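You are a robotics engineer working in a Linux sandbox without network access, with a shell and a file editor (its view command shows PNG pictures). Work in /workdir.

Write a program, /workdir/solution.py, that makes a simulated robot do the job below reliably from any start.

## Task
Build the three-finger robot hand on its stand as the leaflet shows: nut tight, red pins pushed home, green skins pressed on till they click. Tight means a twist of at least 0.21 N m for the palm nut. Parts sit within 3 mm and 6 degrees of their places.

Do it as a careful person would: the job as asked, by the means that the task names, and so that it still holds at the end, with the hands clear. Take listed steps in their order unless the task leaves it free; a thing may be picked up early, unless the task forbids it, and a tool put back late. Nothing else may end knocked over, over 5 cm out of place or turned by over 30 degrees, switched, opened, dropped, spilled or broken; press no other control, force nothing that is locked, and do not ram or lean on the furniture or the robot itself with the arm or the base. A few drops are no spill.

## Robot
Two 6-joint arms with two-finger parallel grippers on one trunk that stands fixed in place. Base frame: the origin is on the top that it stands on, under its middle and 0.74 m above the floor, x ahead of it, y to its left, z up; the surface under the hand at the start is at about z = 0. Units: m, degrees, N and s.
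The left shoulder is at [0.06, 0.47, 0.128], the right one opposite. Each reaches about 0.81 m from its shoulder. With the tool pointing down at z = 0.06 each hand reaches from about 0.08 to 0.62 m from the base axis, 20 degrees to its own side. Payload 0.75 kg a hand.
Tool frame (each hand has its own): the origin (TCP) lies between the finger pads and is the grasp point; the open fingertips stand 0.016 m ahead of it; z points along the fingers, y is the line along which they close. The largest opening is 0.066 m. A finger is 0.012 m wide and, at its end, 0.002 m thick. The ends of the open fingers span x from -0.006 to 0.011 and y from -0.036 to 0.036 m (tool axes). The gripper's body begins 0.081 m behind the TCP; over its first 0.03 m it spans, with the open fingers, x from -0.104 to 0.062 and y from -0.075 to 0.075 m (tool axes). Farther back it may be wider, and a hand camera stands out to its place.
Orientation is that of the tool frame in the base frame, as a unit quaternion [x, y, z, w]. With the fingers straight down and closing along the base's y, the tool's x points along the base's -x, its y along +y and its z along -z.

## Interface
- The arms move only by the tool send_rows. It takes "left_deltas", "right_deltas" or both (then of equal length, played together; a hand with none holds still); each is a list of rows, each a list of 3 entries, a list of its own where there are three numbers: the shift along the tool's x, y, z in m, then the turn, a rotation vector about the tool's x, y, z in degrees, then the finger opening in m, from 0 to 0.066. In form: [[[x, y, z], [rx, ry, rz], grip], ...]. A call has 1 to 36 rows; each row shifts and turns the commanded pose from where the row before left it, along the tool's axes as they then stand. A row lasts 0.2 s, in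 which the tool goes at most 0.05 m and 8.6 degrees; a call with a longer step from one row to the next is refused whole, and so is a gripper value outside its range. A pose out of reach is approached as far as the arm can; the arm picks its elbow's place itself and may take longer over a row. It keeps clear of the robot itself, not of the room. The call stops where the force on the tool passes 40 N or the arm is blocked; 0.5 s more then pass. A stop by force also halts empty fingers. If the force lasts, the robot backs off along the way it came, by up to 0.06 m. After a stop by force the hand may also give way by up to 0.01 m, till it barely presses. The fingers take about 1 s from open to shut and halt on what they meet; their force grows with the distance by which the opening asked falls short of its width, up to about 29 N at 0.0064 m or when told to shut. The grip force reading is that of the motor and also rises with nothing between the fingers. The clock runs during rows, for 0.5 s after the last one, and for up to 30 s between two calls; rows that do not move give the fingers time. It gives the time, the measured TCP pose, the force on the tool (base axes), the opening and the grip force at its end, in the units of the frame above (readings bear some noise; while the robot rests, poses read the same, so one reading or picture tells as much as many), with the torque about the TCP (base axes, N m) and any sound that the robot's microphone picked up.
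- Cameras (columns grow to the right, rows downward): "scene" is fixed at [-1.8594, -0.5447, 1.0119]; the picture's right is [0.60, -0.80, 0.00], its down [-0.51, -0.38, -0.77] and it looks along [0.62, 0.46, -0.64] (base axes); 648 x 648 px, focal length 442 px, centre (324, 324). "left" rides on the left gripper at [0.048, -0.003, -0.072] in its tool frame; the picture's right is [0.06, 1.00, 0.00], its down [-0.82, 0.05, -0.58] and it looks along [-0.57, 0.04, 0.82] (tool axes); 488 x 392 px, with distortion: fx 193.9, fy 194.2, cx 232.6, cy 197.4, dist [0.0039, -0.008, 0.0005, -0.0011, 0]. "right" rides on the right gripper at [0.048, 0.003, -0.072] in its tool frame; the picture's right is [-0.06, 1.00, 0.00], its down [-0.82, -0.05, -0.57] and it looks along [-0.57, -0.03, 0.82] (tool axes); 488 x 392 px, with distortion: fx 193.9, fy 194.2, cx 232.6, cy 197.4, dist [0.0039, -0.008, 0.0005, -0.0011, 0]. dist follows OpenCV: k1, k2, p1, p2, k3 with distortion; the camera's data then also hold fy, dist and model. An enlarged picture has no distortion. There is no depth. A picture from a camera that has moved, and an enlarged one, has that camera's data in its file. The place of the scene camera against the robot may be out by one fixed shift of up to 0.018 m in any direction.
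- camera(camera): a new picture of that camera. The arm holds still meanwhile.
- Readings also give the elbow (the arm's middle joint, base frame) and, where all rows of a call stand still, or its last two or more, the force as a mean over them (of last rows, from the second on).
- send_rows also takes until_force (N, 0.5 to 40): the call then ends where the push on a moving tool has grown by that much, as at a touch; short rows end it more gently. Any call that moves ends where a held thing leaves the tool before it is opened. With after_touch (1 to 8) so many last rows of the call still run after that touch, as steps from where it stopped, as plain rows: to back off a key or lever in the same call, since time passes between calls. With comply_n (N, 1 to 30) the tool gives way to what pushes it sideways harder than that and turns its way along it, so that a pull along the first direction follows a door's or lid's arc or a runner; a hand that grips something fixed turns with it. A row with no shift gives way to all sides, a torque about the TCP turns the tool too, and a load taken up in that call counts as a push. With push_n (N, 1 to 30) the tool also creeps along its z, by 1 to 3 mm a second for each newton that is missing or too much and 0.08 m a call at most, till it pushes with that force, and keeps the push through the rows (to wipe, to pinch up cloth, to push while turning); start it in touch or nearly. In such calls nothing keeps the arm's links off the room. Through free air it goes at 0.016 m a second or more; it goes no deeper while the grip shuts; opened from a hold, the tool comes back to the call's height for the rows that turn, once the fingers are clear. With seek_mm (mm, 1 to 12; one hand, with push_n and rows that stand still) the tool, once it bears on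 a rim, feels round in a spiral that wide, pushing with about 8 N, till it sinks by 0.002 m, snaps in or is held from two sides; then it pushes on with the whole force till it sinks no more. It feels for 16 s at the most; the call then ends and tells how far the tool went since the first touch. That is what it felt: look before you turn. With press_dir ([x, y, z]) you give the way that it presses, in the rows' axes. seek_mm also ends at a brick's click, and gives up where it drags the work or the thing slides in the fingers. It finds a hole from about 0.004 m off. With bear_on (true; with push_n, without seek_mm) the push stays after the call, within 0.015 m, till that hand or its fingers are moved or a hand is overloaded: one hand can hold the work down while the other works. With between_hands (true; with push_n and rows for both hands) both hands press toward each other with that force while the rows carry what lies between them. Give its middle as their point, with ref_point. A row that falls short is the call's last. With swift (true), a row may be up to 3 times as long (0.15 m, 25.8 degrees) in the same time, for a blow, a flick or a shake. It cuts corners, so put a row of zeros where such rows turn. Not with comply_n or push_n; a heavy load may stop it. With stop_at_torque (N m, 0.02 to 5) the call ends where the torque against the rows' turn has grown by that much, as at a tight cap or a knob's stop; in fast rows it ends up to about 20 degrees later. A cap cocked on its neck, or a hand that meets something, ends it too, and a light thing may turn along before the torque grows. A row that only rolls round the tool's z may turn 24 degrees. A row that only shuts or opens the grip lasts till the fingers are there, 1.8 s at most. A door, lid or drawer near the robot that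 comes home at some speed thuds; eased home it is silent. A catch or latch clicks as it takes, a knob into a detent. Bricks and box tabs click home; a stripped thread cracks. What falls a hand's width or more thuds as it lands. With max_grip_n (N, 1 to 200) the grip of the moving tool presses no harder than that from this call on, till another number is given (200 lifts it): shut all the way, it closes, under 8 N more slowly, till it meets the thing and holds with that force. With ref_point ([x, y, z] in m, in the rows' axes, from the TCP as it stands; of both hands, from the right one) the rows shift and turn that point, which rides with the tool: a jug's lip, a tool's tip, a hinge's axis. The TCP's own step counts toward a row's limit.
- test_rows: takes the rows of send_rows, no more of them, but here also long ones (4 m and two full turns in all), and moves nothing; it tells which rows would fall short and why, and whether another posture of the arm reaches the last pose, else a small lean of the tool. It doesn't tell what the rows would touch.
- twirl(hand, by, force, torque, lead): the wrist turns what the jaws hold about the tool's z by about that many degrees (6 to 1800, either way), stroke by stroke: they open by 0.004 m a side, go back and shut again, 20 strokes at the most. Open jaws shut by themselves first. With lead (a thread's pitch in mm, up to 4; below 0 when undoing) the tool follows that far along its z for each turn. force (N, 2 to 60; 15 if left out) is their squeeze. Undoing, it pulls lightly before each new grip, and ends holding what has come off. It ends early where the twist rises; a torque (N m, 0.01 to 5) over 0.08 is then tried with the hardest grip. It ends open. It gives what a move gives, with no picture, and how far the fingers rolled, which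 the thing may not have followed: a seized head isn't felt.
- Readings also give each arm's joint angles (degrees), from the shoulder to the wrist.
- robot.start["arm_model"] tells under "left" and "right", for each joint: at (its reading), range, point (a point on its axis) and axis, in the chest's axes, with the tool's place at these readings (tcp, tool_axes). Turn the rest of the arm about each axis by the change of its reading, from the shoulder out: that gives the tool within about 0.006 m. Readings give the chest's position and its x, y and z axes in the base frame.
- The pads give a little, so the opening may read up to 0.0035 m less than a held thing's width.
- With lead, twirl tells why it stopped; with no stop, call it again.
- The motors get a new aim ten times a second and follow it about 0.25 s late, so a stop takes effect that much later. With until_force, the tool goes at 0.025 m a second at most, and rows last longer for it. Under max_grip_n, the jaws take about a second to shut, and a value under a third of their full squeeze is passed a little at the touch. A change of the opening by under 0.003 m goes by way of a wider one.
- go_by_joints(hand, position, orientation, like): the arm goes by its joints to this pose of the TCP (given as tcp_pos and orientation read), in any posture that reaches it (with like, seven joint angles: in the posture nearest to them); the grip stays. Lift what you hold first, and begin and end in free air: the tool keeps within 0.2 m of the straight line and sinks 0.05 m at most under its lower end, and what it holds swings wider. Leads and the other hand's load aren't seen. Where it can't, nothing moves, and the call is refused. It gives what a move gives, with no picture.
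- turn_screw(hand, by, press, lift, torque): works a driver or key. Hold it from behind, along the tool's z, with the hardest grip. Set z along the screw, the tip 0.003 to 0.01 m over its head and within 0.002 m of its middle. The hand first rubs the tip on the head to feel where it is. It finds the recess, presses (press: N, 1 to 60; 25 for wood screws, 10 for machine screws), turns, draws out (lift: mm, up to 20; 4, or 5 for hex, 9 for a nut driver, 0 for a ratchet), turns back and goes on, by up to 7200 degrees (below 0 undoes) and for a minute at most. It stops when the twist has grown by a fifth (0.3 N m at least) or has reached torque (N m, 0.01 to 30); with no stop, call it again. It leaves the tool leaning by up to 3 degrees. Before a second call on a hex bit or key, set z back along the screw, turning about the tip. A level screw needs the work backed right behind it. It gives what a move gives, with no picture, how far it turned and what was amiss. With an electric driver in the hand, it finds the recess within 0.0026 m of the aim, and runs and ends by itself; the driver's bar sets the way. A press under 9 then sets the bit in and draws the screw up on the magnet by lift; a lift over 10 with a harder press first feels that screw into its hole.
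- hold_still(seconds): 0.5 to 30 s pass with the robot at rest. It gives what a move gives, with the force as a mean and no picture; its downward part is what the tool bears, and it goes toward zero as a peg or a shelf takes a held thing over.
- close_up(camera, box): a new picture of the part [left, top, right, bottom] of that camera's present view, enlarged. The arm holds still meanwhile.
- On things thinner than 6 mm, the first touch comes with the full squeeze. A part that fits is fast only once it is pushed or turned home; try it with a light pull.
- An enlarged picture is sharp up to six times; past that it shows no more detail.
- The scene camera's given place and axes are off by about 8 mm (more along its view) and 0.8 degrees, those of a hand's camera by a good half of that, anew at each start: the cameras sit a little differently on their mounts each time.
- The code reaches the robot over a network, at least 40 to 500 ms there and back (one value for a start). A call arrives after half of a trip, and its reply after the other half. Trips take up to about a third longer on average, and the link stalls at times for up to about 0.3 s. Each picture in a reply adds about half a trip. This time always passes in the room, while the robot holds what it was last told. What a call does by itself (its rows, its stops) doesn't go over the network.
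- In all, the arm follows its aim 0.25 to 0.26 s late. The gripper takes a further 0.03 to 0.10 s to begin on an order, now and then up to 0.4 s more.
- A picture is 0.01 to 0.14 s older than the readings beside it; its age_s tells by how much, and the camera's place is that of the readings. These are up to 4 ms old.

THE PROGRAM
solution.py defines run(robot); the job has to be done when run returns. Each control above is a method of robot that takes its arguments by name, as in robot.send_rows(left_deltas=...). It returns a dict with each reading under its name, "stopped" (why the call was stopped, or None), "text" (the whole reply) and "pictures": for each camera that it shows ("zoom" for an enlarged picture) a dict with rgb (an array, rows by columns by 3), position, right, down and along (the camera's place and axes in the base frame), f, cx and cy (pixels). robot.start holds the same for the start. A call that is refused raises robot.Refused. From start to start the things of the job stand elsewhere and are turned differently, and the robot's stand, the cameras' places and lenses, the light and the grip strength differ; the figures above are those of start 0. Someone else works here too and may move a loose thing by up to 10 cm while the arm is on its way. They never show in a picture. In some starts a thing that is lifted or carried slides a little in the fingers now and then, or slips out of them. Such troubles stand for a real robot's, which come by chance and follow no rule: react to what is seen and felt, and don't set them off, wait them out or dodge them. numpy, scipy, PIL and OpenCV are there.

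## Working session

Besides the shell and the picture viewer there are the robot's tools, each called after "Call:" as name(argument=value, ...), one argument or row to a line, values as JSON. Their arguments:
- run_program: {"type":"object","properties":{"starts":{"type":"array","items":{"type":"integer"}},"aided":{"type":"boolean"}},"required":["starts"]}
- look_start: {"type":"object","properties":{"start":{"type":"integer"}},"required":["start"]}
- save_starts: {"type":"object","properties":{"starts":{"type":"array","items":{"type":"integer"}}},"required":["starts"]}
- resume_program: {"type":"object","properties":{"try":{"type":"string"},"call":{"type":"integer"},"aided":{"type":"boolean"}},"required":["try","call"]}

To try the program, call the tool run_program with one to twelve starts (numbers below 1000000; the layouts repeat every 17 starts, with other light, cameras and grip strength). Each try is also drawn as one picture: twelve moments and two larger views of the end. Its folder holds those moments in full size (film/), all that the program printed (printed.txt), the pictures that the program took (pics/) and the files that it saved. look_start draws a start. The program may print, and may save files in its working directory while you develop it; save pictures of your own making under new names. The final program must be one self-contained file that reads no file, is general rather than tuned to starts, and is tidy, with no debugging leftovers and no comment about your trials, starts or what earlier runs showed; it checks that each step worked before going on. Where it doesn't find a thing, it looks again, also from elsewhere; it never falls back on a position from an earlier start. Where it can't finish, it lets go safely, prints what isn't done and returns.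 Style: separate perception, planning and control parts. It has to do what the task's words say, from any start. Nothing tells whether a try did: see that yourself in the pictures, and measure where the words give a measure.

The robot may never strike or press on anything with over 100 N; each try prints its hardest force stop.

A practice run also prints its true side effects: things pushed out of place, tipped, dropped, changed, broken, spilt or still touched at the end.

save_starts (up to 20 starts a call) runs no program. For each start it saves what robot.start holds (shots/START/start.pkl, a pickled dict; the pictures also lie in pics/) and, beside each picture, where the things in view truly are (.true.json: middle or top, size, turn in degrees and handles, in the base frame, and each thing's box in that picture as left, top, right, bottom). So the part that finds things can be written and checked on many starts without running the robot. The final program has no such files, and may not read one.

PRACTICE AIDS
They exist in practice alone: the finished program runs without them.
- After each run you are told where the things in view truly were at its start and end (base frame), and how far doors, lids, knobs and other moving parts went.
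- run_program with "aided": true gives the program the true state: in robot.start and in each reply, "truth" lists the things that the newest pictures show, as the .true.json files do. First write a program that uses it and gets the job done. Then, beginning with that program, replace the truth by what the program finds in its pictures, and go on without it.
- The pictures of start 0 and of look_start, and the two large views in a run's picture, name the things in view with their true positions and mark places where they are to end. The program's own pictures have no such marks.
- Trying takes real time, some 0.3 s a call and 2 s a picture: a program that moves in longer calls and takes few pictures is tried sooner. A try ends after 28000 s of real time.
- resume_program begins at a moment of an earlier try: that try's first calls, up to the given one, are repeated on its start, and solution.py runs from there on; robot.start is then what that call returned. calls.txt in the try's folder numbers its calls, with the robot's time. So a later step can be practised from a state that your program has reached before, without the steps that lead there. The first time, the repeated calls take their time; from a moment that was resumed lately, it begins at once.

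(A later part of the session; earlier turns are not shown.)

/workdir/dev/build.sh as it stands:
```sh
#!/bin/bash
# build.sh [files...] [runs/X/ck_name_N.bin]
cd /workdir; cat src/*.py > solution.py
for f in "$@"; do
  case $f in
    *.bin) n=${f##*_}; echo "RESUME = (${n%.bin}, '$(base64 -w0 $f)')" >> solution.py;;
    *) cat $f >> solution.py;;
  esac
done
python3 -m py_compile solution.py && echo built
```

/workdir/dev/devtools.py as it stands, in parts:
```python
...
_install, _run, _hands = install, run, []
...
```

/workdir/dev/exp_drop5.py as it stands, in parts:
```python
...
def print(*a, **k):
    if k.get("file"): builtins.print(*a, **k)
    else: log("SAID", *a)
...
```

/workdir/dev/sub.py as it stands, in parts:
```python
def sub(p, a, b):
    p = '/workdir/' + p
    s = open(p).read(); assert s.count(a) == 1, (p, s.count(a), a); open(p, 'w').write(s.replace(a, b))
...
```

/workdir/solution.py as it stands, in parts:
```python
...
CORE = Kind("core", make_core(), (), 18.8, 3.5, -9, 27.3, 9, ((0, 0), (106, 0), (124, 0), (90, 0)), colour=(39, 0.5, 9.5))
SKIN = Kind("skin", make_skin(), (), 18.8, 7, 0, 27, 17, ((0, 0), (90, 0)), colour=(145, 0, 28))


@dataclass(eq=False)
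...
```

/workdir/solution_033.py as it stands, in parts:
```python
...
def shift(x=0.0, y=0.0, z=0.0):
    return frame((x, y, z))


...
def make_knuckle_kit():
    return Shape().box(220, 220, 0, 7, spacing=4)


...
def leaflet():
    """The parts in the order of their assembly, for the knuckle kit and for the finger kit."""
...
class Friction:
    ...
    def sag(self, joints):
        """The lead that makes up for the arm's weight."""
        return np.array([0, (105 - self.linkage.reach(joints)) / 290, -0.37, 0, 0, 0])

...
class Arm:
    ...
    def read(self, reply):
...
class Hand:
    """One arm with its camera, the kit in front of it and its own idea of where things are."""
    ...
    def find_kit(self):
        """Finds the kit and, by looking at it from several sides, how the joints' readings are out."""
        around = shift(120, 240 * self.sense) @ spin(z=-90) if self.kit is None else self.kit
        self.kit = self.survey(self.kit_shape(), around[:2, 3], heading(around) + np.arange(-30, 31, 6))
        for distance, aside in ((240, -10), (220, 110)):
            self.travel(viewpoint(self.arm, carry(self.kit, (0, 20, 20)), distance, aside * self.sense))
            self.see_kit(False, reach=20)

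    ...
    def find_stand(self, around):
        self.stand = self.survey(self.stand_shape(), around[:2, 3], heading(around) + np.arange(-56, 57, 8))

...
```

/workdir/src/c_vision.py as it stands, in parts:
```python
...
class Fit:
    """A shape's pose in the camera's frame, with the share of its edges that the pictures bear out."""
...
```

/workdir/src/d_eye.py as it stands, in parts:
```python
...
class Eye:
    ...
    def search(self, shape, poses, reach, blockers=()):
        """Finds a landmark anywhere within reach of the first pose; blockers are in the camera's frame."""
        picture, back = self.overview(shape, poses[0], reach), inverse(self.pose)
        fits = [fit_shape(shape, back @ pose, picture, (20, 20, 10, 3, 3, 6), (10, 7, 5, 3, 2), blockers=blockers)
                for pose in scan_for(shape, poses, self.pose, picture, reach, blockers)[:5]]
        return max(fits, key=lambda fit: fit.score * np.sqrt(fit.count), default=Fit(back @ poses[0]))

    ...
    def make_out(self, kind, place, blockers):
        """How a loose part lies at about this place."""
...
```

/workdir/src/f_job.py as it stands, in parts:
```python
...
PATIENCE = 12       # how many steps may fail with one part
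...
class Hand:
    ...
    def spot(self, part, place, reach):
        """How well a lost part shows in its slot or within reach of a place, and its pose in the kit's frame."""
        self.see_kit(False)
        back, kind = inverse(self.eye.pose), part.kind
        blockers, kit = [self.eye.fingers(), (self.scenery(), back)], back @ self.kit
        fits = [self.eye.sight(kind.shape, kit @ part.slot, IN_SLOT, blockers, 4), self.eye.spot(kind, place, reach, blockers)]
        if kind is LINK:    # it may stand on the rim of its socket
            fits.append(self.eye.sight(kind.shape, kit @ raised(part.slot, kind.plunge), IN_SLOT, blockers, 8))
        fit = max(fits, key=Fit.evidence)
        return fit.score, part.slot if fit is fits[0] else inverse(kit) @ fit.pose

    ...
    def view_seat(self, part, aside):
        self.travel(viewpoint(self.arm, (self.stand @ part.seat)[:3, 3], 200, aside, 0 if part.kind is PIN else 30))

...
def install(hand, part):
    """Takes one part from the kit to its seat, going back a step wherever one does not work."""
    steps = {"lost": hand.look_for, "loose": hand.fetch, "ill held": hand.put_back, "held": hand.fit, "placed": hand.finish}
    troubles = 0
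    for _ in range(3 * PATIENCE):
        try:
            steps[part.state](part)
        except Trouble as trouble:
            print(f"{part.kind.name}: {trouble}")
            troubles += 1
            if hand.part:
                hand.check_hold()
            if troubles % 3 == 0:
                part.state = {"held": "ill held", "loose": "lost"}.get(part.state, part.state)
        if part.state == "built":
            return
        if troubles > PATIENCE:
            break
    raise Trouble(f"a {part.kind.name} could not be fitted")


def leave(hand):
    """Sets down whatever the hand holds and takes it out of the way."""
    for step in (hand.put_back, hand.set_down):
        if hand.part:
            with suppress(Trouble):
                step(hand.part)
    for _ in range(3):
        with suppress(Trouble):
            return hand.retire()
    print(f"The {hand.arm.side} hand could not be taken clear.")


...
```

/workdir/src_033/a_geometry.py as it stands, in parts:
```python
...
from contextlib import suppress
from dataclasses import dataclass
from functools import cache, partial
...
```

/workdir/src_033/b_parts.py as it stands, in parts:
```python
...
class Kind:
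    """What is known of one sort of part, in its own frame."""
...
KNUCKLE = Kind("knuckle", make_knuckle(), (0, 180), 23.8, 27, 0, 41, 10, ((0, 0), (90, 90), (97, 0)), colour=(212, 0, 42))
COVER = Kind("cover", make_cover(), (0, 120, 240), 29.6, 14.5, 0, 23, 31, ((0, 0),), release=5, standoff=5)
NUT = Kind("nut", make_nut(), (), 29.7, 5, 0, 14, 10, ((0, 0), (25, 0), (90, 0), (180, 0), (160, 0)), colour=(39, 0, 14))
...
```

```bash
cd /workdir; python3 - <<'E'
import glob,re
from PIL import Image, ImageDraw
fs=sorted(glob.glob('runs/033_start1008/pics/*_zoom.png'),key=lambda f:int(re.search(r'(\d+)_zoom',f).group(1)))
def mont(fs,out,cols=8,w=240):
    rows=(len(fs)+cols-1)//cols
    M=Image.new('RGB',(cols*w,rows*int(w*.82)))
    for i,f in enumerate(fs):
        im=Image.open(f).convert('RGB'); im.thumbnail((w,int(w*.82)))
        n=int(re.search(r'(\d+)_zoom',f).group(1))
        ImageDraw.Draw(im).text((2,2),f"{n}",fill=(255,255,0))
        M.paste(im,((i%cols)*w,(i//cols)*int(w*.82)))
    M.save(out)
mont(fs[52:108],'/tmp/m2.png')
E
grep -n close_up runs/033_start1008/calls.txt | sed -n '50,108p' | awk '{printf "%s ", $1" "$2}'; cat src/c_vision* | sed -n 60,255p
```

```text
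221:221 351.0 222:222 351.3 223:223 351.4 242:242 378.6 243:243 378.8 245:245 387.9 247:247 390.0 248:248 390.2 249:249 390.6 250:250 390.8 263:263 411.0 264:264 411.3 266:266 415.8 268:268 417.9 269:269 418.2 270:270 419.8 271:271 420.1 272:272 420.4 289:289 452.3 290:290 452.6 291:291 454.2 302:302 480.6 312:312 497.6 315:315 507.0 317:317 509.2 318:318 509.4 319:319 509.8 320:320 510.0 321:321 510.2 337:337 532.9 338:338 533.2 339:339 535.0 340:340 535.2 341:341 535.5 342:342 535.7 366:366 573.3 367:367 573.5 369:369 577.6 371:371 579.7 372:372 580.0 373:373 580.4 374:374 580.6 375:375 580.8 385:385 596.5 386:386 596.8 389:389 609.8 391:391 611.7 392:392 611.9 393:393 612.3 394:394 612.5 395:395 612.7 411:411 635.4 412:412 635.6 413:413 635.9 414:414 636.1 415:415 636.4 429:429 655.7 430:430 656.0 431:431 656.2 
def visible_edges(shape, pose, blockers=()):
    """Edge points and tangents of the posed shape that the camera sees, in the shape's frame."""
    points, tangents = shape.edges(inverse(pose)[:3, 3])
    seen = carry(pose, points)
    keep = (seen[:, 2] > 15) & (np.abs(seen[:, :2]) < 1.4 * seen[:, 2:]).all(1)
    for other, other_pose in blockers:
        back = inverse(other_pose)
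        keep[keep] = ~other.hides(carry(back, seen[keep]), back[:3, 3], grown=0.4)
    return points[keep], tangents[keep]


def edges_in(picture, pose, points, tangents):
    """Those edge points that lie in the picture, with their pixels and normals there."""
    seen = carry(pose, points)
    pixels = picture.project(seen)
    along = picture.project(seen + 0.1 * tangents @ pose[:3, :3].T) - pixels
    keep = picture.holds(pixels) & (np.linalg.norm(along, axis=1) > 0.012 * picture.f / seen[:, 2])
    return points[keep], pixels[keep], unit(along[keep])[:, ::-1] * (1, -1)


class Fit:
    """A shape's pose in the camera's frame, with the share of its edges that the pictures bear out."""

    def __init__(self, pose, score=0.0, count=0, doubt=None):
        self.pose, self.score, self.count, self.doubt = pose, score, count, doubt

    def evidence(self):
        """How unlikely it is that so many edges fit by chance."""
        return (self.score - 0.35) * np.sqrt(self.count)


def colour_share(kind, pose, picture):
    """How much of a posed part shows its colour where it should."""
    hue, bottom, top = kind.colour
    points, middle = kind.shape.surface(), np.array([0, 0, (bottom + top) / 2])
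    points = points[(points[:, 2] > bottom) & (points[:, 2] < top)]
    points = points[~kind.shape.hides(points, inverse(pose)[:3, 3])]
    pixels = picture.project(carry(pose, middle + 0.85 * (points - middle)))
    return picture.sample(picture.tinted(hue), pixels[None]).mean() if len(points) else 0.0


def fit_shape(shape, guess, picture, leeway, reaches, about=None, blockers=(), start=None):
    """Moves a shape onto the edges in a picture, seeking them within each reach in turn.

    leeway: how far the guess may be out, along and about the axes of the frame `about`.
    """
    about = guess if about is None else about
    local = inverse(about) @ guess
    state = np.zeros(6) if start is None else offset_of(inverse(about) @ start @ inverse(local))
    stiffness = np.diag(1 / np.square(np.asarray(leeway, float)))
    pose = about @ frame(state[:3], state[3:]) @ local
    for reach in reaches:
        points, pixels, normals = edges_in(picture, pose, *visible_edges(shape, pose, blockers))
        if len(points) < 12:
            return Fit(pose)
        distance, trust = picture.crossings(pixels, normals, reach)
        for width in np.linspace(0.6, 0.35, 4) * reach:
            seen = carry(pose, points)
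            errors = distance - ((picture.project(seen) - pixels) * normals).sum(1)[:, None]
            weights = trust * np.exp(-0.5 * np.square(errors / width))
            best = (np.arange(len(points)), weights.argmax(1))
            error, weight = errors[best], weights[best] / (2.0 * width) ** 2
            slope = np.c_[normals, -(normals * seen[:, :2]).sum(1) / seen[:, 2]] * picture.f / seen[:, 2:]
            slope, arm = slope @ about[:3, :3], carry(inverse(about), seen) - state[:3]
            jacobian = np.c_[slope, np.radians(np.cross(arm, slope))]
            system = stiffness + jacobian.T @ (jacobian * weight[:, None])
            state = state + np.linalg.solve(system, jacobian.T @ (weight * error) - stiffness @ state)
            pose = about @ frame(state[:3], state[3:]) @ local
    agreed = np.minimum(2 * trust[best], 1) * (np.abs(error) < 1.0)
    return Fit(pose, agreed.mean(), len(agreed), np.linalg.inv(system))


def fits_from(starts, shape, guess, picture, leeways, about, blockers):
    """Fits from each start under each leeway; a later, looser leeway has to fit clearly better to score as much."""
    for rank, leeway in enumerate(np.atleast_2d(leeways)):
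        reaches = [reach for reach in (24, 16, 9, 6, 4, 2, 2) if reach <= max(4 * leeway[3:5].max(), 9)]
        for start in starts:
            fit = fit_shape(shape, guess, picture, leeway, reaches, about, blockers, start)
            fit.score -= 0.04 * rank
            yield fit


def polish(shape, fit, picture, camera, blockers, rounds=16):
    """The best fit that turns up when this one is shaken out of its rut again and again."""
    random = np.random.default_rng(0)
    for _ in range(rounds):
        middle = inverse(camera) @ shape.middle(camera @ fit.pose)
        shaken = shift(*unit(middle[:3, 3]) * random.normal(0, 8)) @ middle @ frame(turn=random.normal(0, 6, 3))
        guess = shaken @ inverse(middle) @ fit.pose
        other = fit_shape(shape, guess, picture, (6, 6, 8, 8, 8, 8), (9, 6, 4, 2, 2), shaken, blockers)
        if other.evidence() > fit.evidence() and carry(camera @ other.pose, shape.surface())[:, 2].min() > -5:
            fit = other
    return fit


def slide_onto(shape, guess, picture, reach, blockers=(), tries=3):
    """Poses at which the shape, slid across the picture by up to reach pixels, lies best on its edges."""
    points, pixels, normals = edges_in(picture, guess, *visible_edges(shape, guess, blockers))
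    if len(points) < 12:
        return [guess]
    every = max(1, len(points) // 400)
    pixels, normals = pixels[::every], normals[::every]
    span = int(reach * 1.42) + 2
    strength = np.clip((picture.contrast(pixels, normals, span) - 1.0) / 4, 0, 1).astype(np.float32)
    strength = cv2.GaussianBlur(strength, (7, 1), 1.5)
    grid = np.stack(np.meshgrid(*[np.arange(-reach, reach + 1)] * 2), axis=-1)
    index = np.rint(grid.reshape(-1, 2) @ normals.T).astype(int) + span
    votes = strength[np.arange(len(pixels)), index].mean(1).reshape(grid.shape[:2]).astype(np.float32)
    peaks = np.argwhere(votes >= cv2.dilate(votes, np.ones((7, 7))))
    peaks = sorted(peaks, key=lambda peak: -votes[tuple(peak)])[:tries]
    depth = carry(guess, points)[:, 2].mean()
    return [shift(*(grid[tuple(peak)] * depth / picture.f)) @ guess for peak in peaks
            if votes[tuple(peak)] > 0.7 * votes[tuple(peaks[0])]]


def edge_maps(picture, slack):
    """For eight directions, how near each pixel lies to an edge that runs across that direction."""
    dx, dy = (cv2.Sobel(picture.tones, cv2.CV_32F, *order, scale=0.125) for order in ((1, 0), (0, 1)))
    xx, xy, yy = (dx * dx).sum(2), (dx * dy).sum(2), (dy * dy).sum(2)
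    direction = 0.5 * np.arctan2(2 * xy, xx - yy)
    strength = np.clip((np.sqrt(xx + yy) / picture.grain - 1.0) / 4, 0, 1)
    disc = cv2.getStructuringElement(cv2.MORPH_ELLIPSE, (2 * slack - 1, 2 * slack - 1))
    maps = []
    for angle in np.arange(8) * np.pi / 8:
        aligned = strength * np.clip((np.cos(2 * (direction - angle)) - 0.6) / 0.25, 0, 1)
        near = cv2.GaussianBlur(cv2.dilate(aligned.astype(np.float32), disc), (0, 0), 0.6 * slack)
        maps.append(np.pad(near - 0.7 * cv2.blur(near, (12 * slack + 1,) * 2), 1))
    return np.array(maps)


def unexplained(picture, camera, height, blockers):
    """The pixels where the blockers neither show an edge nor hide what stands this high over the bench."""
    free = np.ones(picture.size[::-1], np.uint8)
    pixels = np.stack(np.meshgrid(*[np.arange(2, n, 4) for n in picture.size]), axis=-1)
    rays = picture.rays(pixels).reshape(-1, 3)
    level = rays * ((camera[2, 3] - height) / np.maximum(-rays @ camera[2, :3], 0.1))[:, None]
    for other, pose in blockers:
        hidden = other.hides(carry(inverse(pose), level), inverse(pose)[:3, 3], grown=1.0)
        free &= cv2.resize(hidden.reshape(pixels.shape[:2]).astype(np.uint8), tuple(picture.size)) == 0
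        seen = carry(pose, visible_edges(other, pose)[0])
        for pixel, depth in zip(picture.project(seen), seen[:, 2]):
            cv2.circle(free, tuple(np.rint(pixel).astype(int).tolist()), int(2 + 1.5 * picture.f / depth), 0, -1)
    return free


def scan_for(shape, poses, camera, picture, reach, blockers=(), slack=3, colour=()):
    """The places for a shape that rests in one of these poses, slid over the bench by up to reach; best first."""
    back, found = inverse(camera), []
    free = unexplained(picture, camera, carry(poses[0], shape.surface())[:, 2].min() + 12, blockers)
    step = slack * carry(back, poses[0][:3, 3])[2] / picture.f
    if colour:
        patches = cv2.morphologyEx(picture.tinted(colour[0]) & free, cv2.MORPH_OPEN, np.ones((2 * slack - 1,) * 2))
        beside = np.minimum(cv2.distanceTransform(1 - patches, cv2.DIST_L2, 3), 1000) * np.float32(step / slack)
    maps = edge_maps(picture, slack) * np.pad(free, 1)
    line = np.arange(-int(reach / step), int(reach / step) + 1) * step
    slides = np.stack(np.meshgrid(line, line, [0.0]), axis=-1)[:, :, 0]
    for pose in poses:
        points, tangents = shape.edges(inverse(back @ pose)[:3, 3])
        every = max(1, len(points) // (250 if len(poses) < 20 else 70))
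        seen, tangents = carry(back @ pose, points[::every]), tangents[::every] @ (back @ pose)[:3, :3].T
        along = picture.project(seen + 0.1 * tangents) - picture.project(seen)
        sector = np.rint(np.arctan2(-along[:, 0], along[:, 1]) * 8 / np.pi).astype(int) % 8
        votes = np.ones(slides.shape[:2], np.float32)
        if colour:
            votes *= picture.sample(beside, picture.project(carry(back, slides + carry(pose, (0, 0, np.mean(colour[1:])))))) < 6
        moved = seen.astype(np.float32) + (slides[votes > 0] @ back[:3, :3].T).astype(np.float32)[:, None]
        pixels = np.clip(picture.project(moved) + 1.5, 0, picture.size + 1).astype(int)
        votes[votes > 0] = maps[sector, pixels[..., 1], pixels[..., 0]].mean(1) * np.sqrt(len(points))
        peaks = np.argwhere((votes > 0) & (votes >= cv2.dilate(votes, np.ones((5, 5)))))
        found += [(votes[i, j], shift(*slides[i, j]) @ pose) for i, j in peaks[np.argsort(-votes[tuple(peaks.T)])[:5]]]
    return [pose for _, pose in sorted(found, key=lambda entry: -entry[0])]


def distinct(shape, poses, apart, count):
    """The first so many poses that are apart from those before them, by a distance or by an angle."""
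    kept, middle = [], np.r_[shape.middle(np.eye(4))[:3, 3], 1]
    for pose in poses:
        if len(kept) < count and all(np.linalg.norm((pose - other) @ middle) > apart[0]
                                     or np.linalg.norm(turn_of(inverse(other) @ pose)) > apart[1] for other in kept):
            kept.append(pose)
    return kept


def find_mount(picture, gap, nominal):
    """Where the camera truly sits on the hand, from the outlines of the dark fingers in its picture."""
    outlines, tool = make_finger_outlines(gap), inverse(nominal)
    points, pixels, normals = edges_in(picture, tool, *visible_edges(outlines, tool))
    inside = np.c_[np.full(len(points), 1.0), np.sign(points[:, 1]) * (gap / 2 + 6), np.zeros(len(points))]
    normals *= np.sign(((pixels - picture.project(carry(tool, inside))) * normals).sum(1, keepdims=True))
    shifts = np.stack(np.meshgrid(*[np.arange(-n, n + 0.1, 1.0) for n in (9, 9, 18)]), axis=-1).reshape(-1, 3)
    pixels = picture.project(carry(tool, points)[None] + shifts[:, None])
    light = np.log(cv2.GaussianBlur(picture.rgb.astype(np.float32).mean(2), (0, 0), 1.0) + 10)
    step = picture.sample(light, pixels + 2 * normals) - picture.sample(light, pixels - 2 * normals)
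    guess = shift(*shifts[np.clip(step, -0.3, 1.0).mean(1).argmax()]) @ tool
    return inverse(fit_shape(outlines, guess, picture, (3, 3, 3, 0.3, 0.3, 0.3), (3, 2, 2)).pose)
```

View /tmp/m2.png

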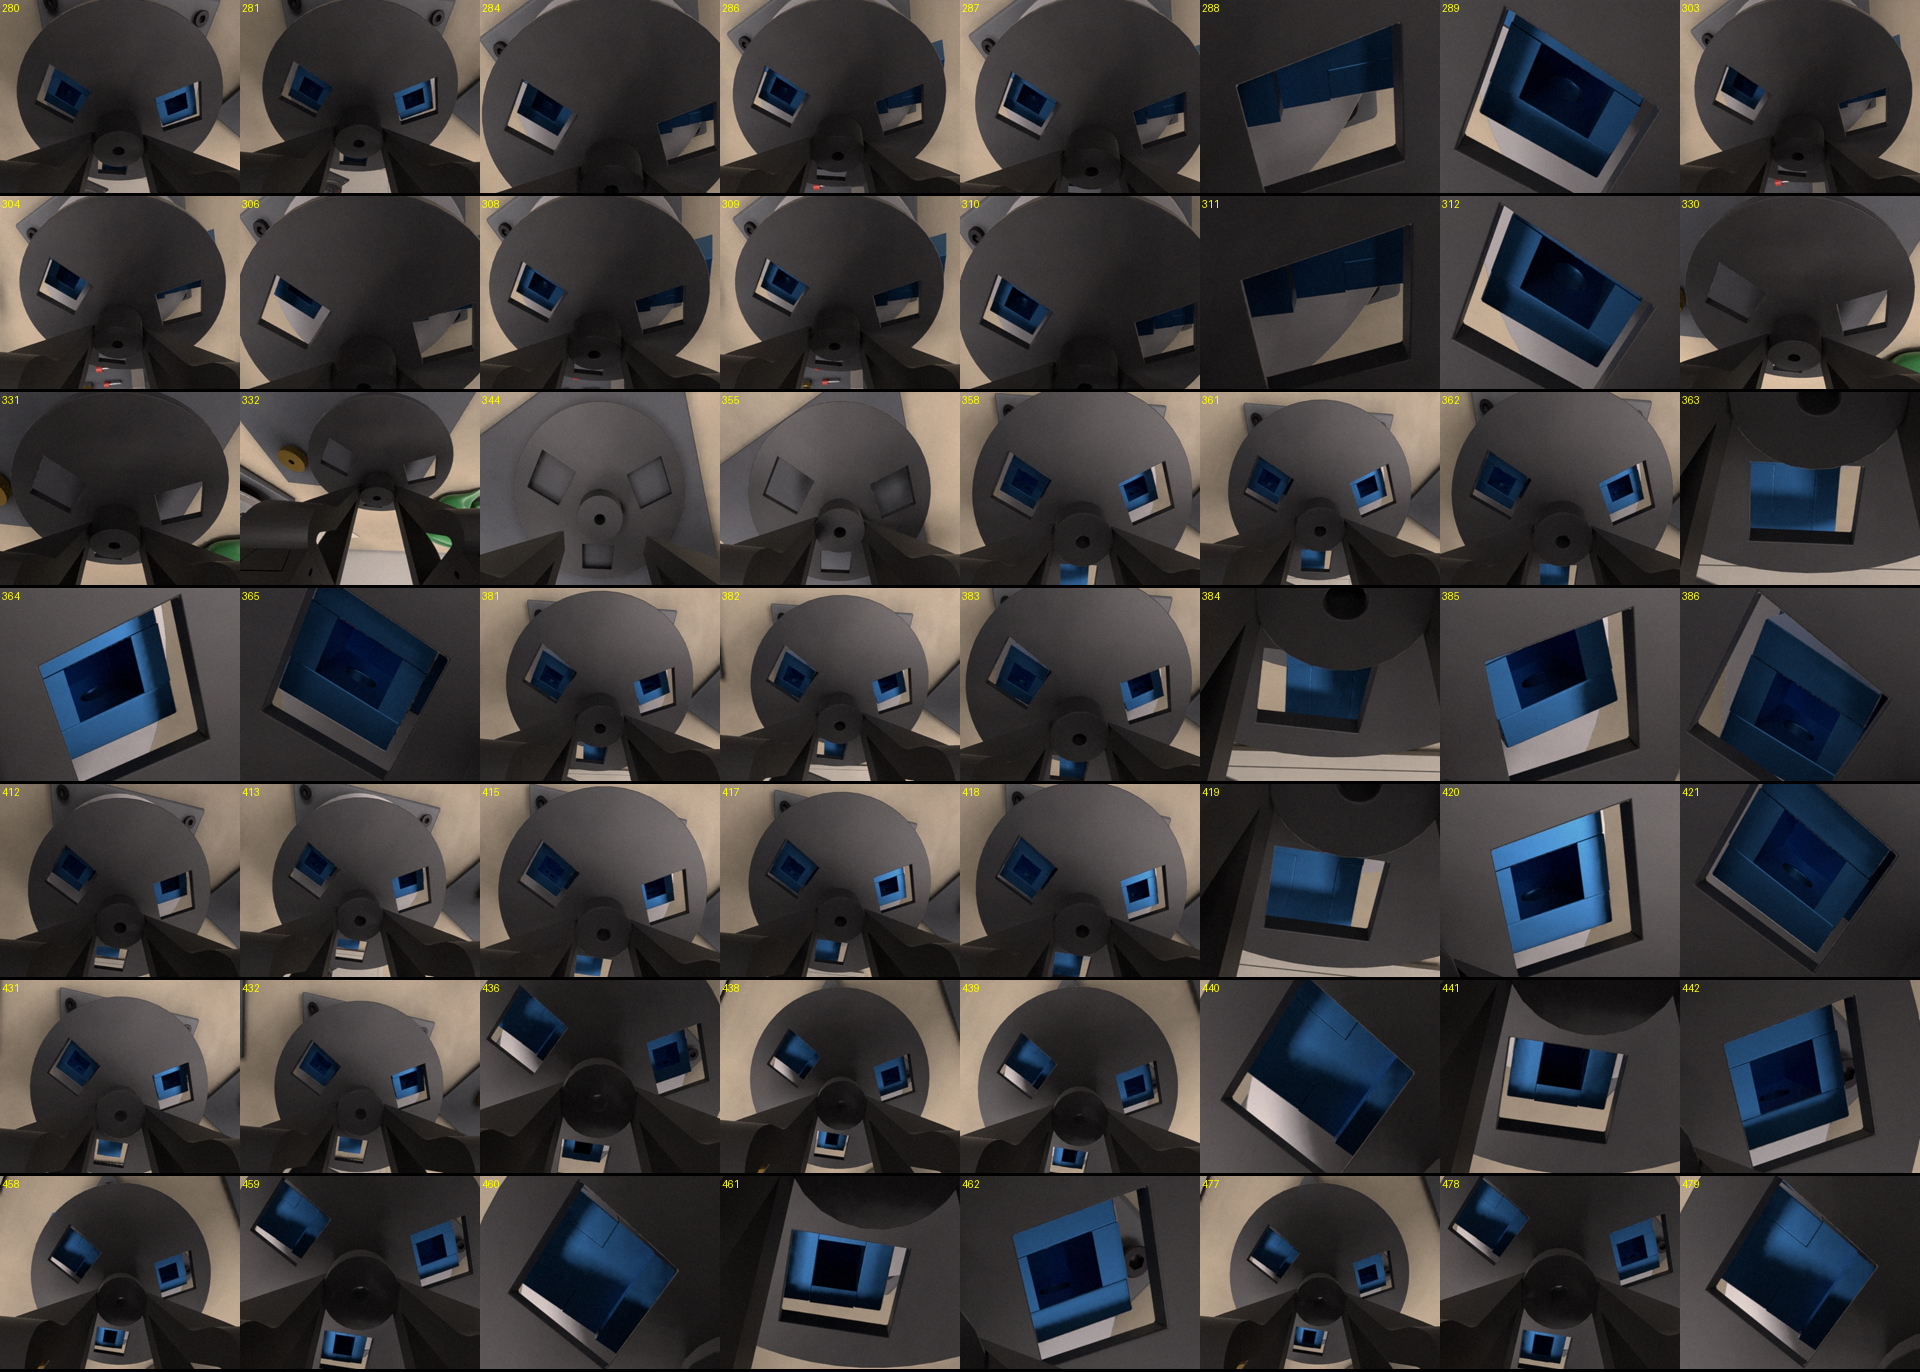

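Call:
save_starts(
  starts=[1008],
)

```text
shots/1008: start.pkl, pics/000_scene.true.json, pics/000_right.true.json, pics/000_left.true.json
```

```bash
cd /workdir; sed -n 140,200p dev/devtools.py; sed -n 290,304p runs/033_start1008/calls.txt; head -30 src/a_geometry.py; cat dev/sub.py; ls shots/1008
python3 - <<'E'
import sys; sys.path.insert(0,'dev')
from sub import *
sub('src/a_geometry.py','from dataclasses import dataclass','from dataclasses import dataclass, replace')
sub('src/b_parts.py','''COVER = Kind("cover"''','''TIPPED_KNUCKLE = replace(KNUCKLE, tilts=tuple((tilt, roll) for tilt in (22, 45, 62, 76) for roll in (0, 90)))   # in its pocket
COVER = Kind("cover"''')
sub('src/f_job.py','''        fit = max(fits, key=Fit.evidence)
        return fit.score, part.slot''','''        seat = (self.stand @ part.seat)[:3, 3]
        if kind is KNUCKLE and np.linalg.norm(seat - place) < reach:
            fits.append(self.eye.make_out(TIPPED_KNUCKLE, seat, blockers))
        fit = max(fits, key=Fit.evidence)
        return fit.score, part.slot''')
sub('src/f_job.py','''    troubles = 0
    for _ in range(3 * PATIENCE):
        try:''','''    troubles = 0
    for _ in range(3 * PATIENCE):
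        if troubles and part.kind is COVER and part.state == "loose":   # a cover that jams may lift or tip a knuckle
            check_again(hand, part.onto)
        try:''')
sub('src/f_job.py','''            if troubles % 3 == 0:
                part.state = {"held": "ill held", "loose": "lost"}.get(part.state, part.state)''','''            if troubles % 3 == 0 or (part.kind is COVER and part.state == "held"):
                part.state = {"held": "ill held", "loose": "lost"}.get(part.state, part.state)''')
sub('src/f_job.py','''def leave(hand):''','''def check_again(hand, parts):
    """Looks at built parts that may have been disturbed, and seats them anew if they were."""
    for part in parts:
        with suppress(Trouble):
            hand.view_seat(part, -30)
        part.state = "placed"
        install(hand, part)


def leave(hand):''')
E
diff -r src src_033
```

```text
_install, _run, _hands = install, run, []
def install(hand, part):
    if hand not in _hands: _hands.append(hand)
    if part.state == "built": return
    _install(hand, part)
    checkpoint(hand.arm.robot, _hands, hand.everything, "%02d" % hand.everything.index(part))
def resume(robot):
    palm, digits = leaflet()
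    parts = palm + digits
    hands = restore(robot, RESUME[1], parts)
    for k, (side, board, share) in enumerate((("left", make_knuckle_kit(), palm), ("right", make_finger_kit(), digits))):
        if k + 1 < len(hands): continue
        if k < len(hands):
            hand = hands[k]; hand.board, hand.parts, hand.everything = board, share, parts
        else:
            hand = Hand(robot, side, board, share, parts); hand.find_kit(); hand.find_stand(stand)
        _hands[:] = hands[:k]
        try:
            for part in share: install(hand, part)
        finally:
            leave(hand)
        stand = hand.stand
def final_truth(robot):
    seen = dict(robot.seen_truth)
    for e in robot.camera(camera="scene").get("truth", []):
        log("END", e["name"], np.array(e["centre"]) * 1000, e.get("yaw"), e.get("tilt"))
def run(robot):
    import traceback
    robot = Counted(robot, RESUME[0] if RESUME else 0)
    try:
        (main if "main" in globals() else resume if RESUME else _run)(robot)
    except Exception as e:
        log(traceback.format_exc())
        print("EXC", repr(e)[:150])
    final_truth(robot)
290 452.6 s close_up
291 454.2 s close_up
292 457.8 s send_rows
293 459.2 s send_rows
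294 460.7 s send_rows
295 462.1 s send_rows
296 463.9 s send_rows
297 465.2 s send_rows
298 466.8 s send_rows
299 469.8 s send_rows
300 478.3 s send_rows
301 480.5 s send_rows
302 480.6 s close_up
303 483.4 s send_rows
304 485.3 s send_rows
"""Builds the three-finger robot hand on its stand, in the order of the leaflet.

Lengths are in millimetres and angles in degrees, except where the robot is spoken to.
"""
from contextlib import suppress
from dataclasses import dataclass
from functools import cache, partial

import cv2
import numpy as np
from scipy.optimize import least_squares
from scipy.spatial import ConvexHull
from scipy.spatial.transform import Rotation


# ======================================================================================
# Geometry
# ======================================================================================

def frame(position=(0, 0, 0), turn=(0, 0, 0)):
    """A pose from a position and a rotation vector in degrees."""
    pose = np.eye(4)
    pose[:3, :3] = cv2.Rodrigues(np.radians(np.asarray(turn, float)))[0]
    pose[:3, 3] = position
    return pose


def shift(x=0.0, y=0.0, z=0.0):
    return frame((x, y, z))

def sub(p, a, b):
    p = '/workdir/' + p
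    s = open(p).read(); assert s.count(a) == 1, (p, s.count(a), a); open(p, 'w').write(s.replace(a, b))
A, B, C, D, P, E, F = ['src/' + n + '.py' for n in 'a_geometry b_parts c_vision d_eye d_plan e_control f_job'.split()]
pics
start.pkl
diff -r src/a_geometry.py src_033/a_geometry.py
6c6
< from dataclasses import dataclass, replace
---
> from dataclasses import dataclass
diff -r src/b_parts.py src_033/b_parts.py
156d155
< TIPPED_KNUCKLE = replace(KNUCKLE, tilts=tuple((tilt, roll) for tilt in (22, 45, 62, 76) for roll in (0, 90)))   # in its pocket
diff -r src/f_job.py src_033/f_job.py
172,174d171
<         seat = (self.stand @ part.seat)[:3, 3]
<         if kind is KNUCKLE and np.linalg.norm(seat - place) < reach:
<             fits.append(self.eye.make_out(TIPPED_KNUCKLE, seat, blockers))
503,504d499
<         if troubles and part.kind is COVER and part.state == "loose":   # a cover that jams may lift or tip a knuckle
<             check_again(hand, part.onto)
512c507
<             if troubles % 3 == 0 or (part.kind is COVER and part.state == "held"):
---
>             if troubles % 3 == 0:
519,527d513
< 
< 
< def check_again(hand, parts):
<     """Looks at built parts that may have been disturbed, and seats them anew if they were."""
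<     for part in parts:
<         with suppress(Trouble):
<             hand.view_seat(part, -30)
<         part.state = "placed"
<         install(hand, part)
```

```bash
cd /workdir; python3 - <<'E'
import sys, pickle, zlib, base64; sys.path.insert(0,'dev')
from sub import *
sub(F,'''        if troubles and part.kind is COVER and part.state == "loose":   # a cover that jams may lift or tip a knuckle
            check_again(hand, part.onto)''','''        if troubles and part.kind is COVER and part.state == "loose" and part.rest is part.slot:
            check_again(hand, part.onto)    # a cover that jams may lift or tip a knuckle''')
s=pickle.load(open('shots/1008/start.pkl','rb'))
s.pop('truth',None); s['pictures']={'left':s['pictures']['left']}; s['text']=''
blob=base64.b64encode(zlib.compress(pickle.dumps(s))).decode()
open('dev/exp_tip.py','w').write('''
FIRST = "%s"
def main(robot):
    now, robot.n = robot.start, 301
    robot.start = pickle.loads(zlib.decompress(base64.b64decode(FIRST)))
    palm, digits = leaflet()
    hand = Hand(robot, "left", make_knuckle_kit(), palm, palm + digits)
    arm = hand.arm
    arm.read(now); arm.command = arm.joints + arm.friction.sag(arm.joints); arm.opening = 66.0
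    for k in palm[:3]: k.state = "built"
    hand.find_kit(); hand.find_stand(shift(190, -31))
    _hands.append(hand)
    check_again(hand, palm[3].onto)
    install(hand, palm[3])
    print("cover", palm[3].state)
''' % blob)
E
dev/build.sh dev/devtools.py dev/exp_tip.py
```

```text
built
```

Call:
resume_program(
  try="033_start1008",
  call=301,
  aided=true,
)

```text
start 1008: the program ran to its end; ended at 1109 s after 375 calls; force stops 0; side effects: none; picture: runs/035_start1008/film.png
truly, at the start (base frame, m): palm stand middle [0.192, -0.032, 0.042], turned -74.0 degrees; palm cover middle [0.147, 0.237, 0.019], turned -103.0 degrees; knuckle middle [0.056, 0.286, 0.028], turned -103.0 degrees; finger link middle [0.204, -0.201, 0.042], turned -88.0 degrees; hinge pin middle [0.147, -0.203, 0.014], turned -88.0 degrees; knuckle middle [0.041, 0.222, 0.028], turned -103.0 degrees; finger link middle [0.206, -0.263, 0.042], turned -88.0 degrees; hinge pin middle [0.149, -0.265, 0.014], turned -88.0 degrees; knuckle middle [0.027, 0.158, 0.028], turned -103.0 degrees; finger link middle [0.208, -0.325, 0.042], turned -88.0 degrees; hinge pin middle [0.151, -0.327, 0.014], turned -88.0 degrees; palm nut middle [0.141, 0.13, 0.014], turned -103.0 degrees; backdrop cloth middle [0.324, 0.408, 0.02], its own corners [[0.223, 0.483, 0.005], [0.269, 0.387, 0.001], [0.374, 0.317, 0.001], [0.364, 0.528, 0.001]], 28% lying open; finger kit board middle [0.126, -0.266, 0.015], turned -88.0 degrees; knuckle kit board middle [0.102, 0.209, 0.008], turned -103.0 degrees; robot hand leaflet middle [0.455, -0.1, 0.133], turned -73.0 degrees
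truly, at the end (base frame, m): palm stand middle [0.192, -0.032, 0.042], turned -74.0 degrees; palm cover middle [0.192, -0.032, 0.062], turned 165.0 degrees; knuckle middle [0.229, -0.022, 0.061], turned -165.0 degrees; finger link middle [0.204, -0.201, 0.042], turned -88.0 degrees; hinge pin middle [0.147, -0.203, 0.014], turned -88.0 degrees; knuckle middle [0.165, -0.005, 0.061], turned -45.0 degrees; finger link middle [0.206, -0.263, 0.042], turned -88.0 degrees; hinge pin middle [0.149, -0.265, 0.014], turned -88.0 degrees; knuckle middle [0.182, -0.069, 0.061], turned -105.0 degrees; finger link middle [0.208, -0.325, 0.042], turned -88.0 degrees; hinge pin middle [0.151, -0.327, 0.014], turned -88.0 degrees; robot hand leaflet middle [0.455, -0.1, 0.133], turned -73.0 degrees; finger kit board middle [0.126, -0.266, 0.015], turned -88.0 degrees; knuckle kit board middle [0.102, 0.208, 0.008], turned -103.0 degrees
knuckle: it is not on its seat
cover: it does not go in
cover: it is not in its place
cover: it does not go in
cover built
```

```bash
cd /workdir; cp solution_033.py solution.py; grep -E "^(PART|TROUBLE|SPOT|HOLD|AIMED|PLAY|ENTER|MISS|INSPECT|PRESS|LOWER)" runs/035_start1008/log.txt | cut -c1-170 | tail -150
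```

```text
PART knuckle 0 placed t513 call 310
INSPECT None
TROUBLE in finish it is not on its seat
PART knuckle 0 lost t535 call 322
INSPECT None
SPOT v024 score 0.91 n 170 [236.67 -17.51  59.62] lean 74 looks 1 3.5s
PART knuckle 0 loose t593 call 347
LOWER to 0 gap 0.4 beside [-0.85 -1.29  0.  ]
HOLD True held [-17.34  -0.    35.17 169.44  -0.23  60.41] gap 23.5 28.4 lean 35 base 368 [  56.6    44.45   57.49   33.     89.76 -114.09]
PART knuckle 0 held t632 call 364
AIMED gap 20.3 beside [-0.72  1.58  0.01] lean 40 room 5.8 strain 0.1 stand [189.97 -30.  ] 15.1 scale [0.83 0.92 0.92 1.08 0.96 0.7 ]
LOWER to 0 gap 8.9 beside [ 0.05 -0.93 -0.01]
LOWER to 0 gap 0.2 beside [-0.21 -0.27 -0.  ]
ENTER gap 0.2 beside [-0.2  -0.52 -0.  ]
LOWER to 0 gap 0.1 beside [-0.21 -0.27 -0.  ]
PRESS gap 0.1 beside [-0.14 -0.25 -0.  ] []
PART knuckle 0 placed t669 call 388
INSPECT [ 0.18 -0.09  0.57 -0.36  0.17 -0.26]
PART knuckle 1 placed t676 call 391
INSPECT [ 0.31  0.06 -0.58 -0.57 -0.17 -0.27]
PART knuckle 2 placed t680 call 394
INSPECT [ 0.37 -0.11 -0.01 -0.   -0.46 -0.22]
PART cover 3 loose t680 call 396
LOWER to 0 gap -1.6 beside [0.22 0.34 0.  ]
HOLD True held [  3.05   0.    29.07  -0.45 179.96   0.07] gap 29.2 28.1 lean 0 base 85 [ 69.43  -6.65 137.72  -0.48  48.23  56.  ]
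PART cover 3 held t703 call 406
PLAY [-0.08  0.03] -0.02
AIMED gap 35.2 beside [-0.04 -0.07  0.  ] lean 0 room 0.8 strain 1.3 stand [190.22 -31.75] 15.0 scale [0.78 1.02 1.02 1.07 1.05 0.7 ]
LOWER to 21 gap 31.7 beside [ 0.07 -1.16  0.01]
LOWER to 21 gap 28.9 beside [ 1.33 -0.58  0.01]
LOWER to 21 gap 28.0 beside [1.45 0.21 0.  ]
MISS gap 33.7 beside [ 1.01  2.28 -0.01]
PLAY [-0.3  0. ] -0.11
AIMED gap 36.6 beside [-2.25 -0.18 -0.  ] lean 0 room -0.2 strain 1.2 stand [190.2  -31.67] 14.9 scale [0.78 1.02 1.07 1.07 1.13 0.83]
LOWER to 21 gap 31.0 beside [ 0.63 -0.39  0.  ]
LOWER to 21 gap 30.7 beside [ 1.14 -0.58  0.  ]
LOWER to 21 gap 32.6 beside [ 1.26 -1.35  0.01]
MISS gap 39.5 beside [ 2.92 -5.02  0.03]
PLAY [ 0.   -0.16] -0.09
AIMED gap 36.0 beside [ 0.16  0.51 -0.  ] lean 6 room -0.0 strain 2.0 stand [190.07 -32.11] 15.0 scale [0.78 1.02 1.08 1.07 1.11 0.73]
LOWER to 21 gap 27.6 beside [ 0.47 -1.36  0.  ]
LOWER to 21 gap 29.9 beside [ 1.23 -0.22 -0.  ]
LOWER to 21 gap 29.8 beside [ 0.55 -0.37  0.  ]
MISS gap 33.8 beside [ 0.03 -0.17  0.  ]
PLAY [ 0.04 -0.07] 0.04
AIMED gap 38.9 beside [-0.28  0.18  0.  ] lean 6 room -0.3 strain 1.8 stand [190.07 -32.03] 15.1 scale [0.78 1.   1.02 1.06 1.02 0.73]
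LOWER to 21 gap 26.5 beside [-1.31 -1.43  0.  ]
LOWER to 21 gap 32.8 beside [ 0.36 -2.34  0.  ]
LOWER to 21 gap 30.8 beside [ 0.13 -1.18  0.  ]
MISS gap 40.4 beside [-0.33 -3.66  0.  ]
TROUBLE in fit it does not go in
PART cover 3 ill held t804 call 489
LOWER to -1 gap 7.1 beside [ 2.54 -2.56  0.  ]
PART knuckle 0 placed t842 call 508
INSPECT [-0.8   0.97 -0.51  0.81 -0.45  0.3 ]
PART knuckle 1 placed t846 call 511
INSPECT [-0.46 -0.19 -0.49 -0.39 -0.21 -0.27]
PART knuckle 2 placed t850 call 514
INSPECT [-0.09  0.17  0.66 -0.16  0.06  0.2 ]
PART cover 3 loose t850 call 516
HOLD False loose  gap 40.1 0.1 lean 0 base 86 [ 70.75 -13.04 133.14   0.16  58.99 -64.23]
TROUBLE in fetch it is not in its place
PART cover 3 lost t858 call 518
SPOT v078 score 0.81 n 346 [148.3  233.81  25.94] lean 8 looks 1 7.4s
PART cover 3 loose t884 call 530
LOWER to 0 gap -0.1 beside [0.42 0.35 0.  ]
HOLD True held [  2.76  -0.    30.24 155.72 -90.21   0.01] gap 28.1 27.6 lean 8 base 97 [ 65.63  -3.33 132.16   5.92  56.75 -75.04]
PART cover 3 held t920 call 544
PLAY [-0.09 -0.02] 0.03
AIMED gap 34.9 beside [-0.54  1.35  0.  ] lean 0 room 1.2 strain 1.2 stand [189.94 -32.05] 14.9 scale [0.71 0.96 0.97 0.99 1.01 0.61]
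LOWER to 21 gap 24.4 beside [ 0.79  0.41 -0.  ]
LOWER to 21 gap 31.1 beside [-0.39  1.22  0.  ]
LOWER to 21 gap 31.2 beside [ 0.03 -0.34 -0.  ]
MISS gap 34.9 beside [ 0.73  0.09 -0.  ]
PLAY [0.03 0.02] 0.03
AIMED gap 35.1 beside [ 0.59 -0.17 -0.  ] lean 0 room 1.1 strain 1.2 stand [189.89 -32.07] 15.1 scale [0.71 0.97 0.98 0.99 0.98 0.6 ]
LOWER to 21 gap 31.1 beside [-0.3 -0.2  0. ]
LOWER to 21 gap 31.2 beside [ 0.23 -0.31 -0.  ]
LOWER to 21 gap 31.1 beside [ 0.5   0.02 -0.  ]
MISS gap 32.5 beside [ 0.74 -0.08 -0.  ]
PLAY [-0.06  0.07] 0.00
AIMED gap 35.8 beside [ 0.62  1.22 -0.  ] lean 0 room 1.1 strain 1.2 stand [189.83 -32.04] 15.1 scale [0.71 0.98 1.02 0.92 0.97 0.69]
LOWER to 21 gap 31.3 beside [ 0.25 -0.9  -0.  ]
LOWER to 21 gap 31.2 beside [ 1.13 -0.98 -0.  ]
LOWER to 21 gap 31.2 beside [ 1.  -0.1 -0. ]
MISS gap 34.8 beside [ 1.3 -0.7 -0. ]
PLAY [-0.15 -0.58] 0.06
AIMED gap 35.1 beside [ 1.12  0.66 -0.01] lean 1 room 1.4 strain 1.1 stand [189.66 -32.72] 15.1 scale [0.71 0.98 1.03 0.84 0.99 0.69]
LOWER to 21 gap 31.5 beside [-0.43 -0.05  0.  ]
LOWER to 21 gap 33.5 beside [ 0.54 -0.53 -0.  ]
LOWER to 21 gap 31.6 beside [ 0.45 -0.56 -0.  ]
MISS gap 36.0 beside [-0.26 -1.05  0.  ]
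TROUBLE in fit it does not go in
PART cover 3 ill held t1010 call 617
LOWER to -1 gap 0.4 beside [ 0.18 -0.11  0.  ]
PART knuckle 0 placed t1045 call 634
INSPECT [-0.22 -0.21 -0.59  0.69 -0.42  0.11]
PART knuckle 1 placed t1049 call 637
INSPECT [-0.2   0.31 -0.65 -0.34 -0.32 -0.09]
PART knuckle 2 placed t1053 call 640
INSPECT [ 0.04  0.19  0.51 -0.01 -0.74 -0.22]
PART cover 3 loose t1053 call 642
LOWER to 0 gap -0.0 beside [-0.13 -0.08  0.  ]
HOLD True held [  0.5    0.    30.39   0.26 172.97  -0.14] gap 28.1 28.5 lean 7 base 90 [ 64.62  -4.15 134.94   7.    52.72  45.62]
PART cover 3 held t1076 call 652
PLAY [0.04 0.15] 0.03
AIMED gap 35.9 beside [0.19 1.37 0.  ] lean 7 room 2.5 strain 0.0 stand [189.87 -31.8 ] 15.1 scale [0.65 1.   0.96 0.77 0.87 0.7 ]
LOWER to 21 gap 22.5 beside [ 0.14 -0.15 -0.  ]
ENTER gap 22.5 beside [ 0.14 -0.15 -0.  ]
LOWER to 0 gap 1.1 beside [-0.22 -0.6  -0.  ]
PRESS gap 0.7 beside [-0.23 -0.38 -0.  ] []
PART cover 3 placed t1108 call 673
INSPECT [-0.36  0.26 -0.64 -0.17  0.75 -0.57]
```

```bash
cd /workdir; python3 - <<'E'
import sys; sys.path.insert(0,'dev')
from sub import *
sub(B,'''TIPPED_KNUCKLE = replace(KNUCKLE, tilts=tuple((tilt, roll) for tilt in (22, 45, 62, 76) for roll in (0, 90)))   # in its pocket
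''','')
sub(B,'''colour=(145, 0, 28))
''','''colour=(145, 0, 28))
TIPPED_KNUCKLE = replace(KNUCKLE, tilts=tuple((tilt, roll) for tilt in (22, 45, 62, 76) for roll in (0, 90)))
''')
sub(F,'''        if kind is KNUCKLE and np.linalg.norm(seat - place) < reach:
''','''        if kind is KNUCKLE and np.linalg.norm(seat - place) < reach:    # it may lie tipped in its pocket
''')
E
dev/build.sh; cp -r src src_036; cp solution.py solution_036.py; diff solution_033.py solution.py; awk '{ if (length($0) > m) m = length($0) } END { print m }' solution.py; python3 -c "import solution; print('import ok')"
```

```text
built
6c6
< from dataclasses import dataclass
---
> from dataclasses import dataclass, replace
432a433
> TIPPED_KNUCKLE = replace(KNUCKLE, tilts=tuple((tilt, roll) for tilt in (22, 45, 62, 76) for roll in (0, 90)))
1619a1621,1623
>         seat = (self.stand @ part.seat)[:3, 3]
>         if kind is KNUCKLE and np.linalg.norm(seat - place) < reach:    # it may lie tipped in its pocket
>             fits.append(self.eye.make_out(TIPPED_KNUCKLE, seat, blockers))
1947a1952,1953
>         if troubles and part.kind is COVER and part.state == "loose" and part.rest is part.slot:
>             check_again(hand, part.onto)    # a cover that jams may lift or tip a knuckle
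1955c1961
<             if troubles % 3 == 0:
---
>             if troubles % 3 == 0 or (part.kind is COVER and part.state == "held"):
1961a1968,1976
> 
> 
> def check_again(hand, parts):
>     """Looks at built parts that may have been disturbed, and seats them anew if they were."""
>     for part in parts:
>         with suppress(Trouble):
>             hand.view_seat(part, -30)
>         part.state = "placed"
>         install(hand, part)
128
import ok
```

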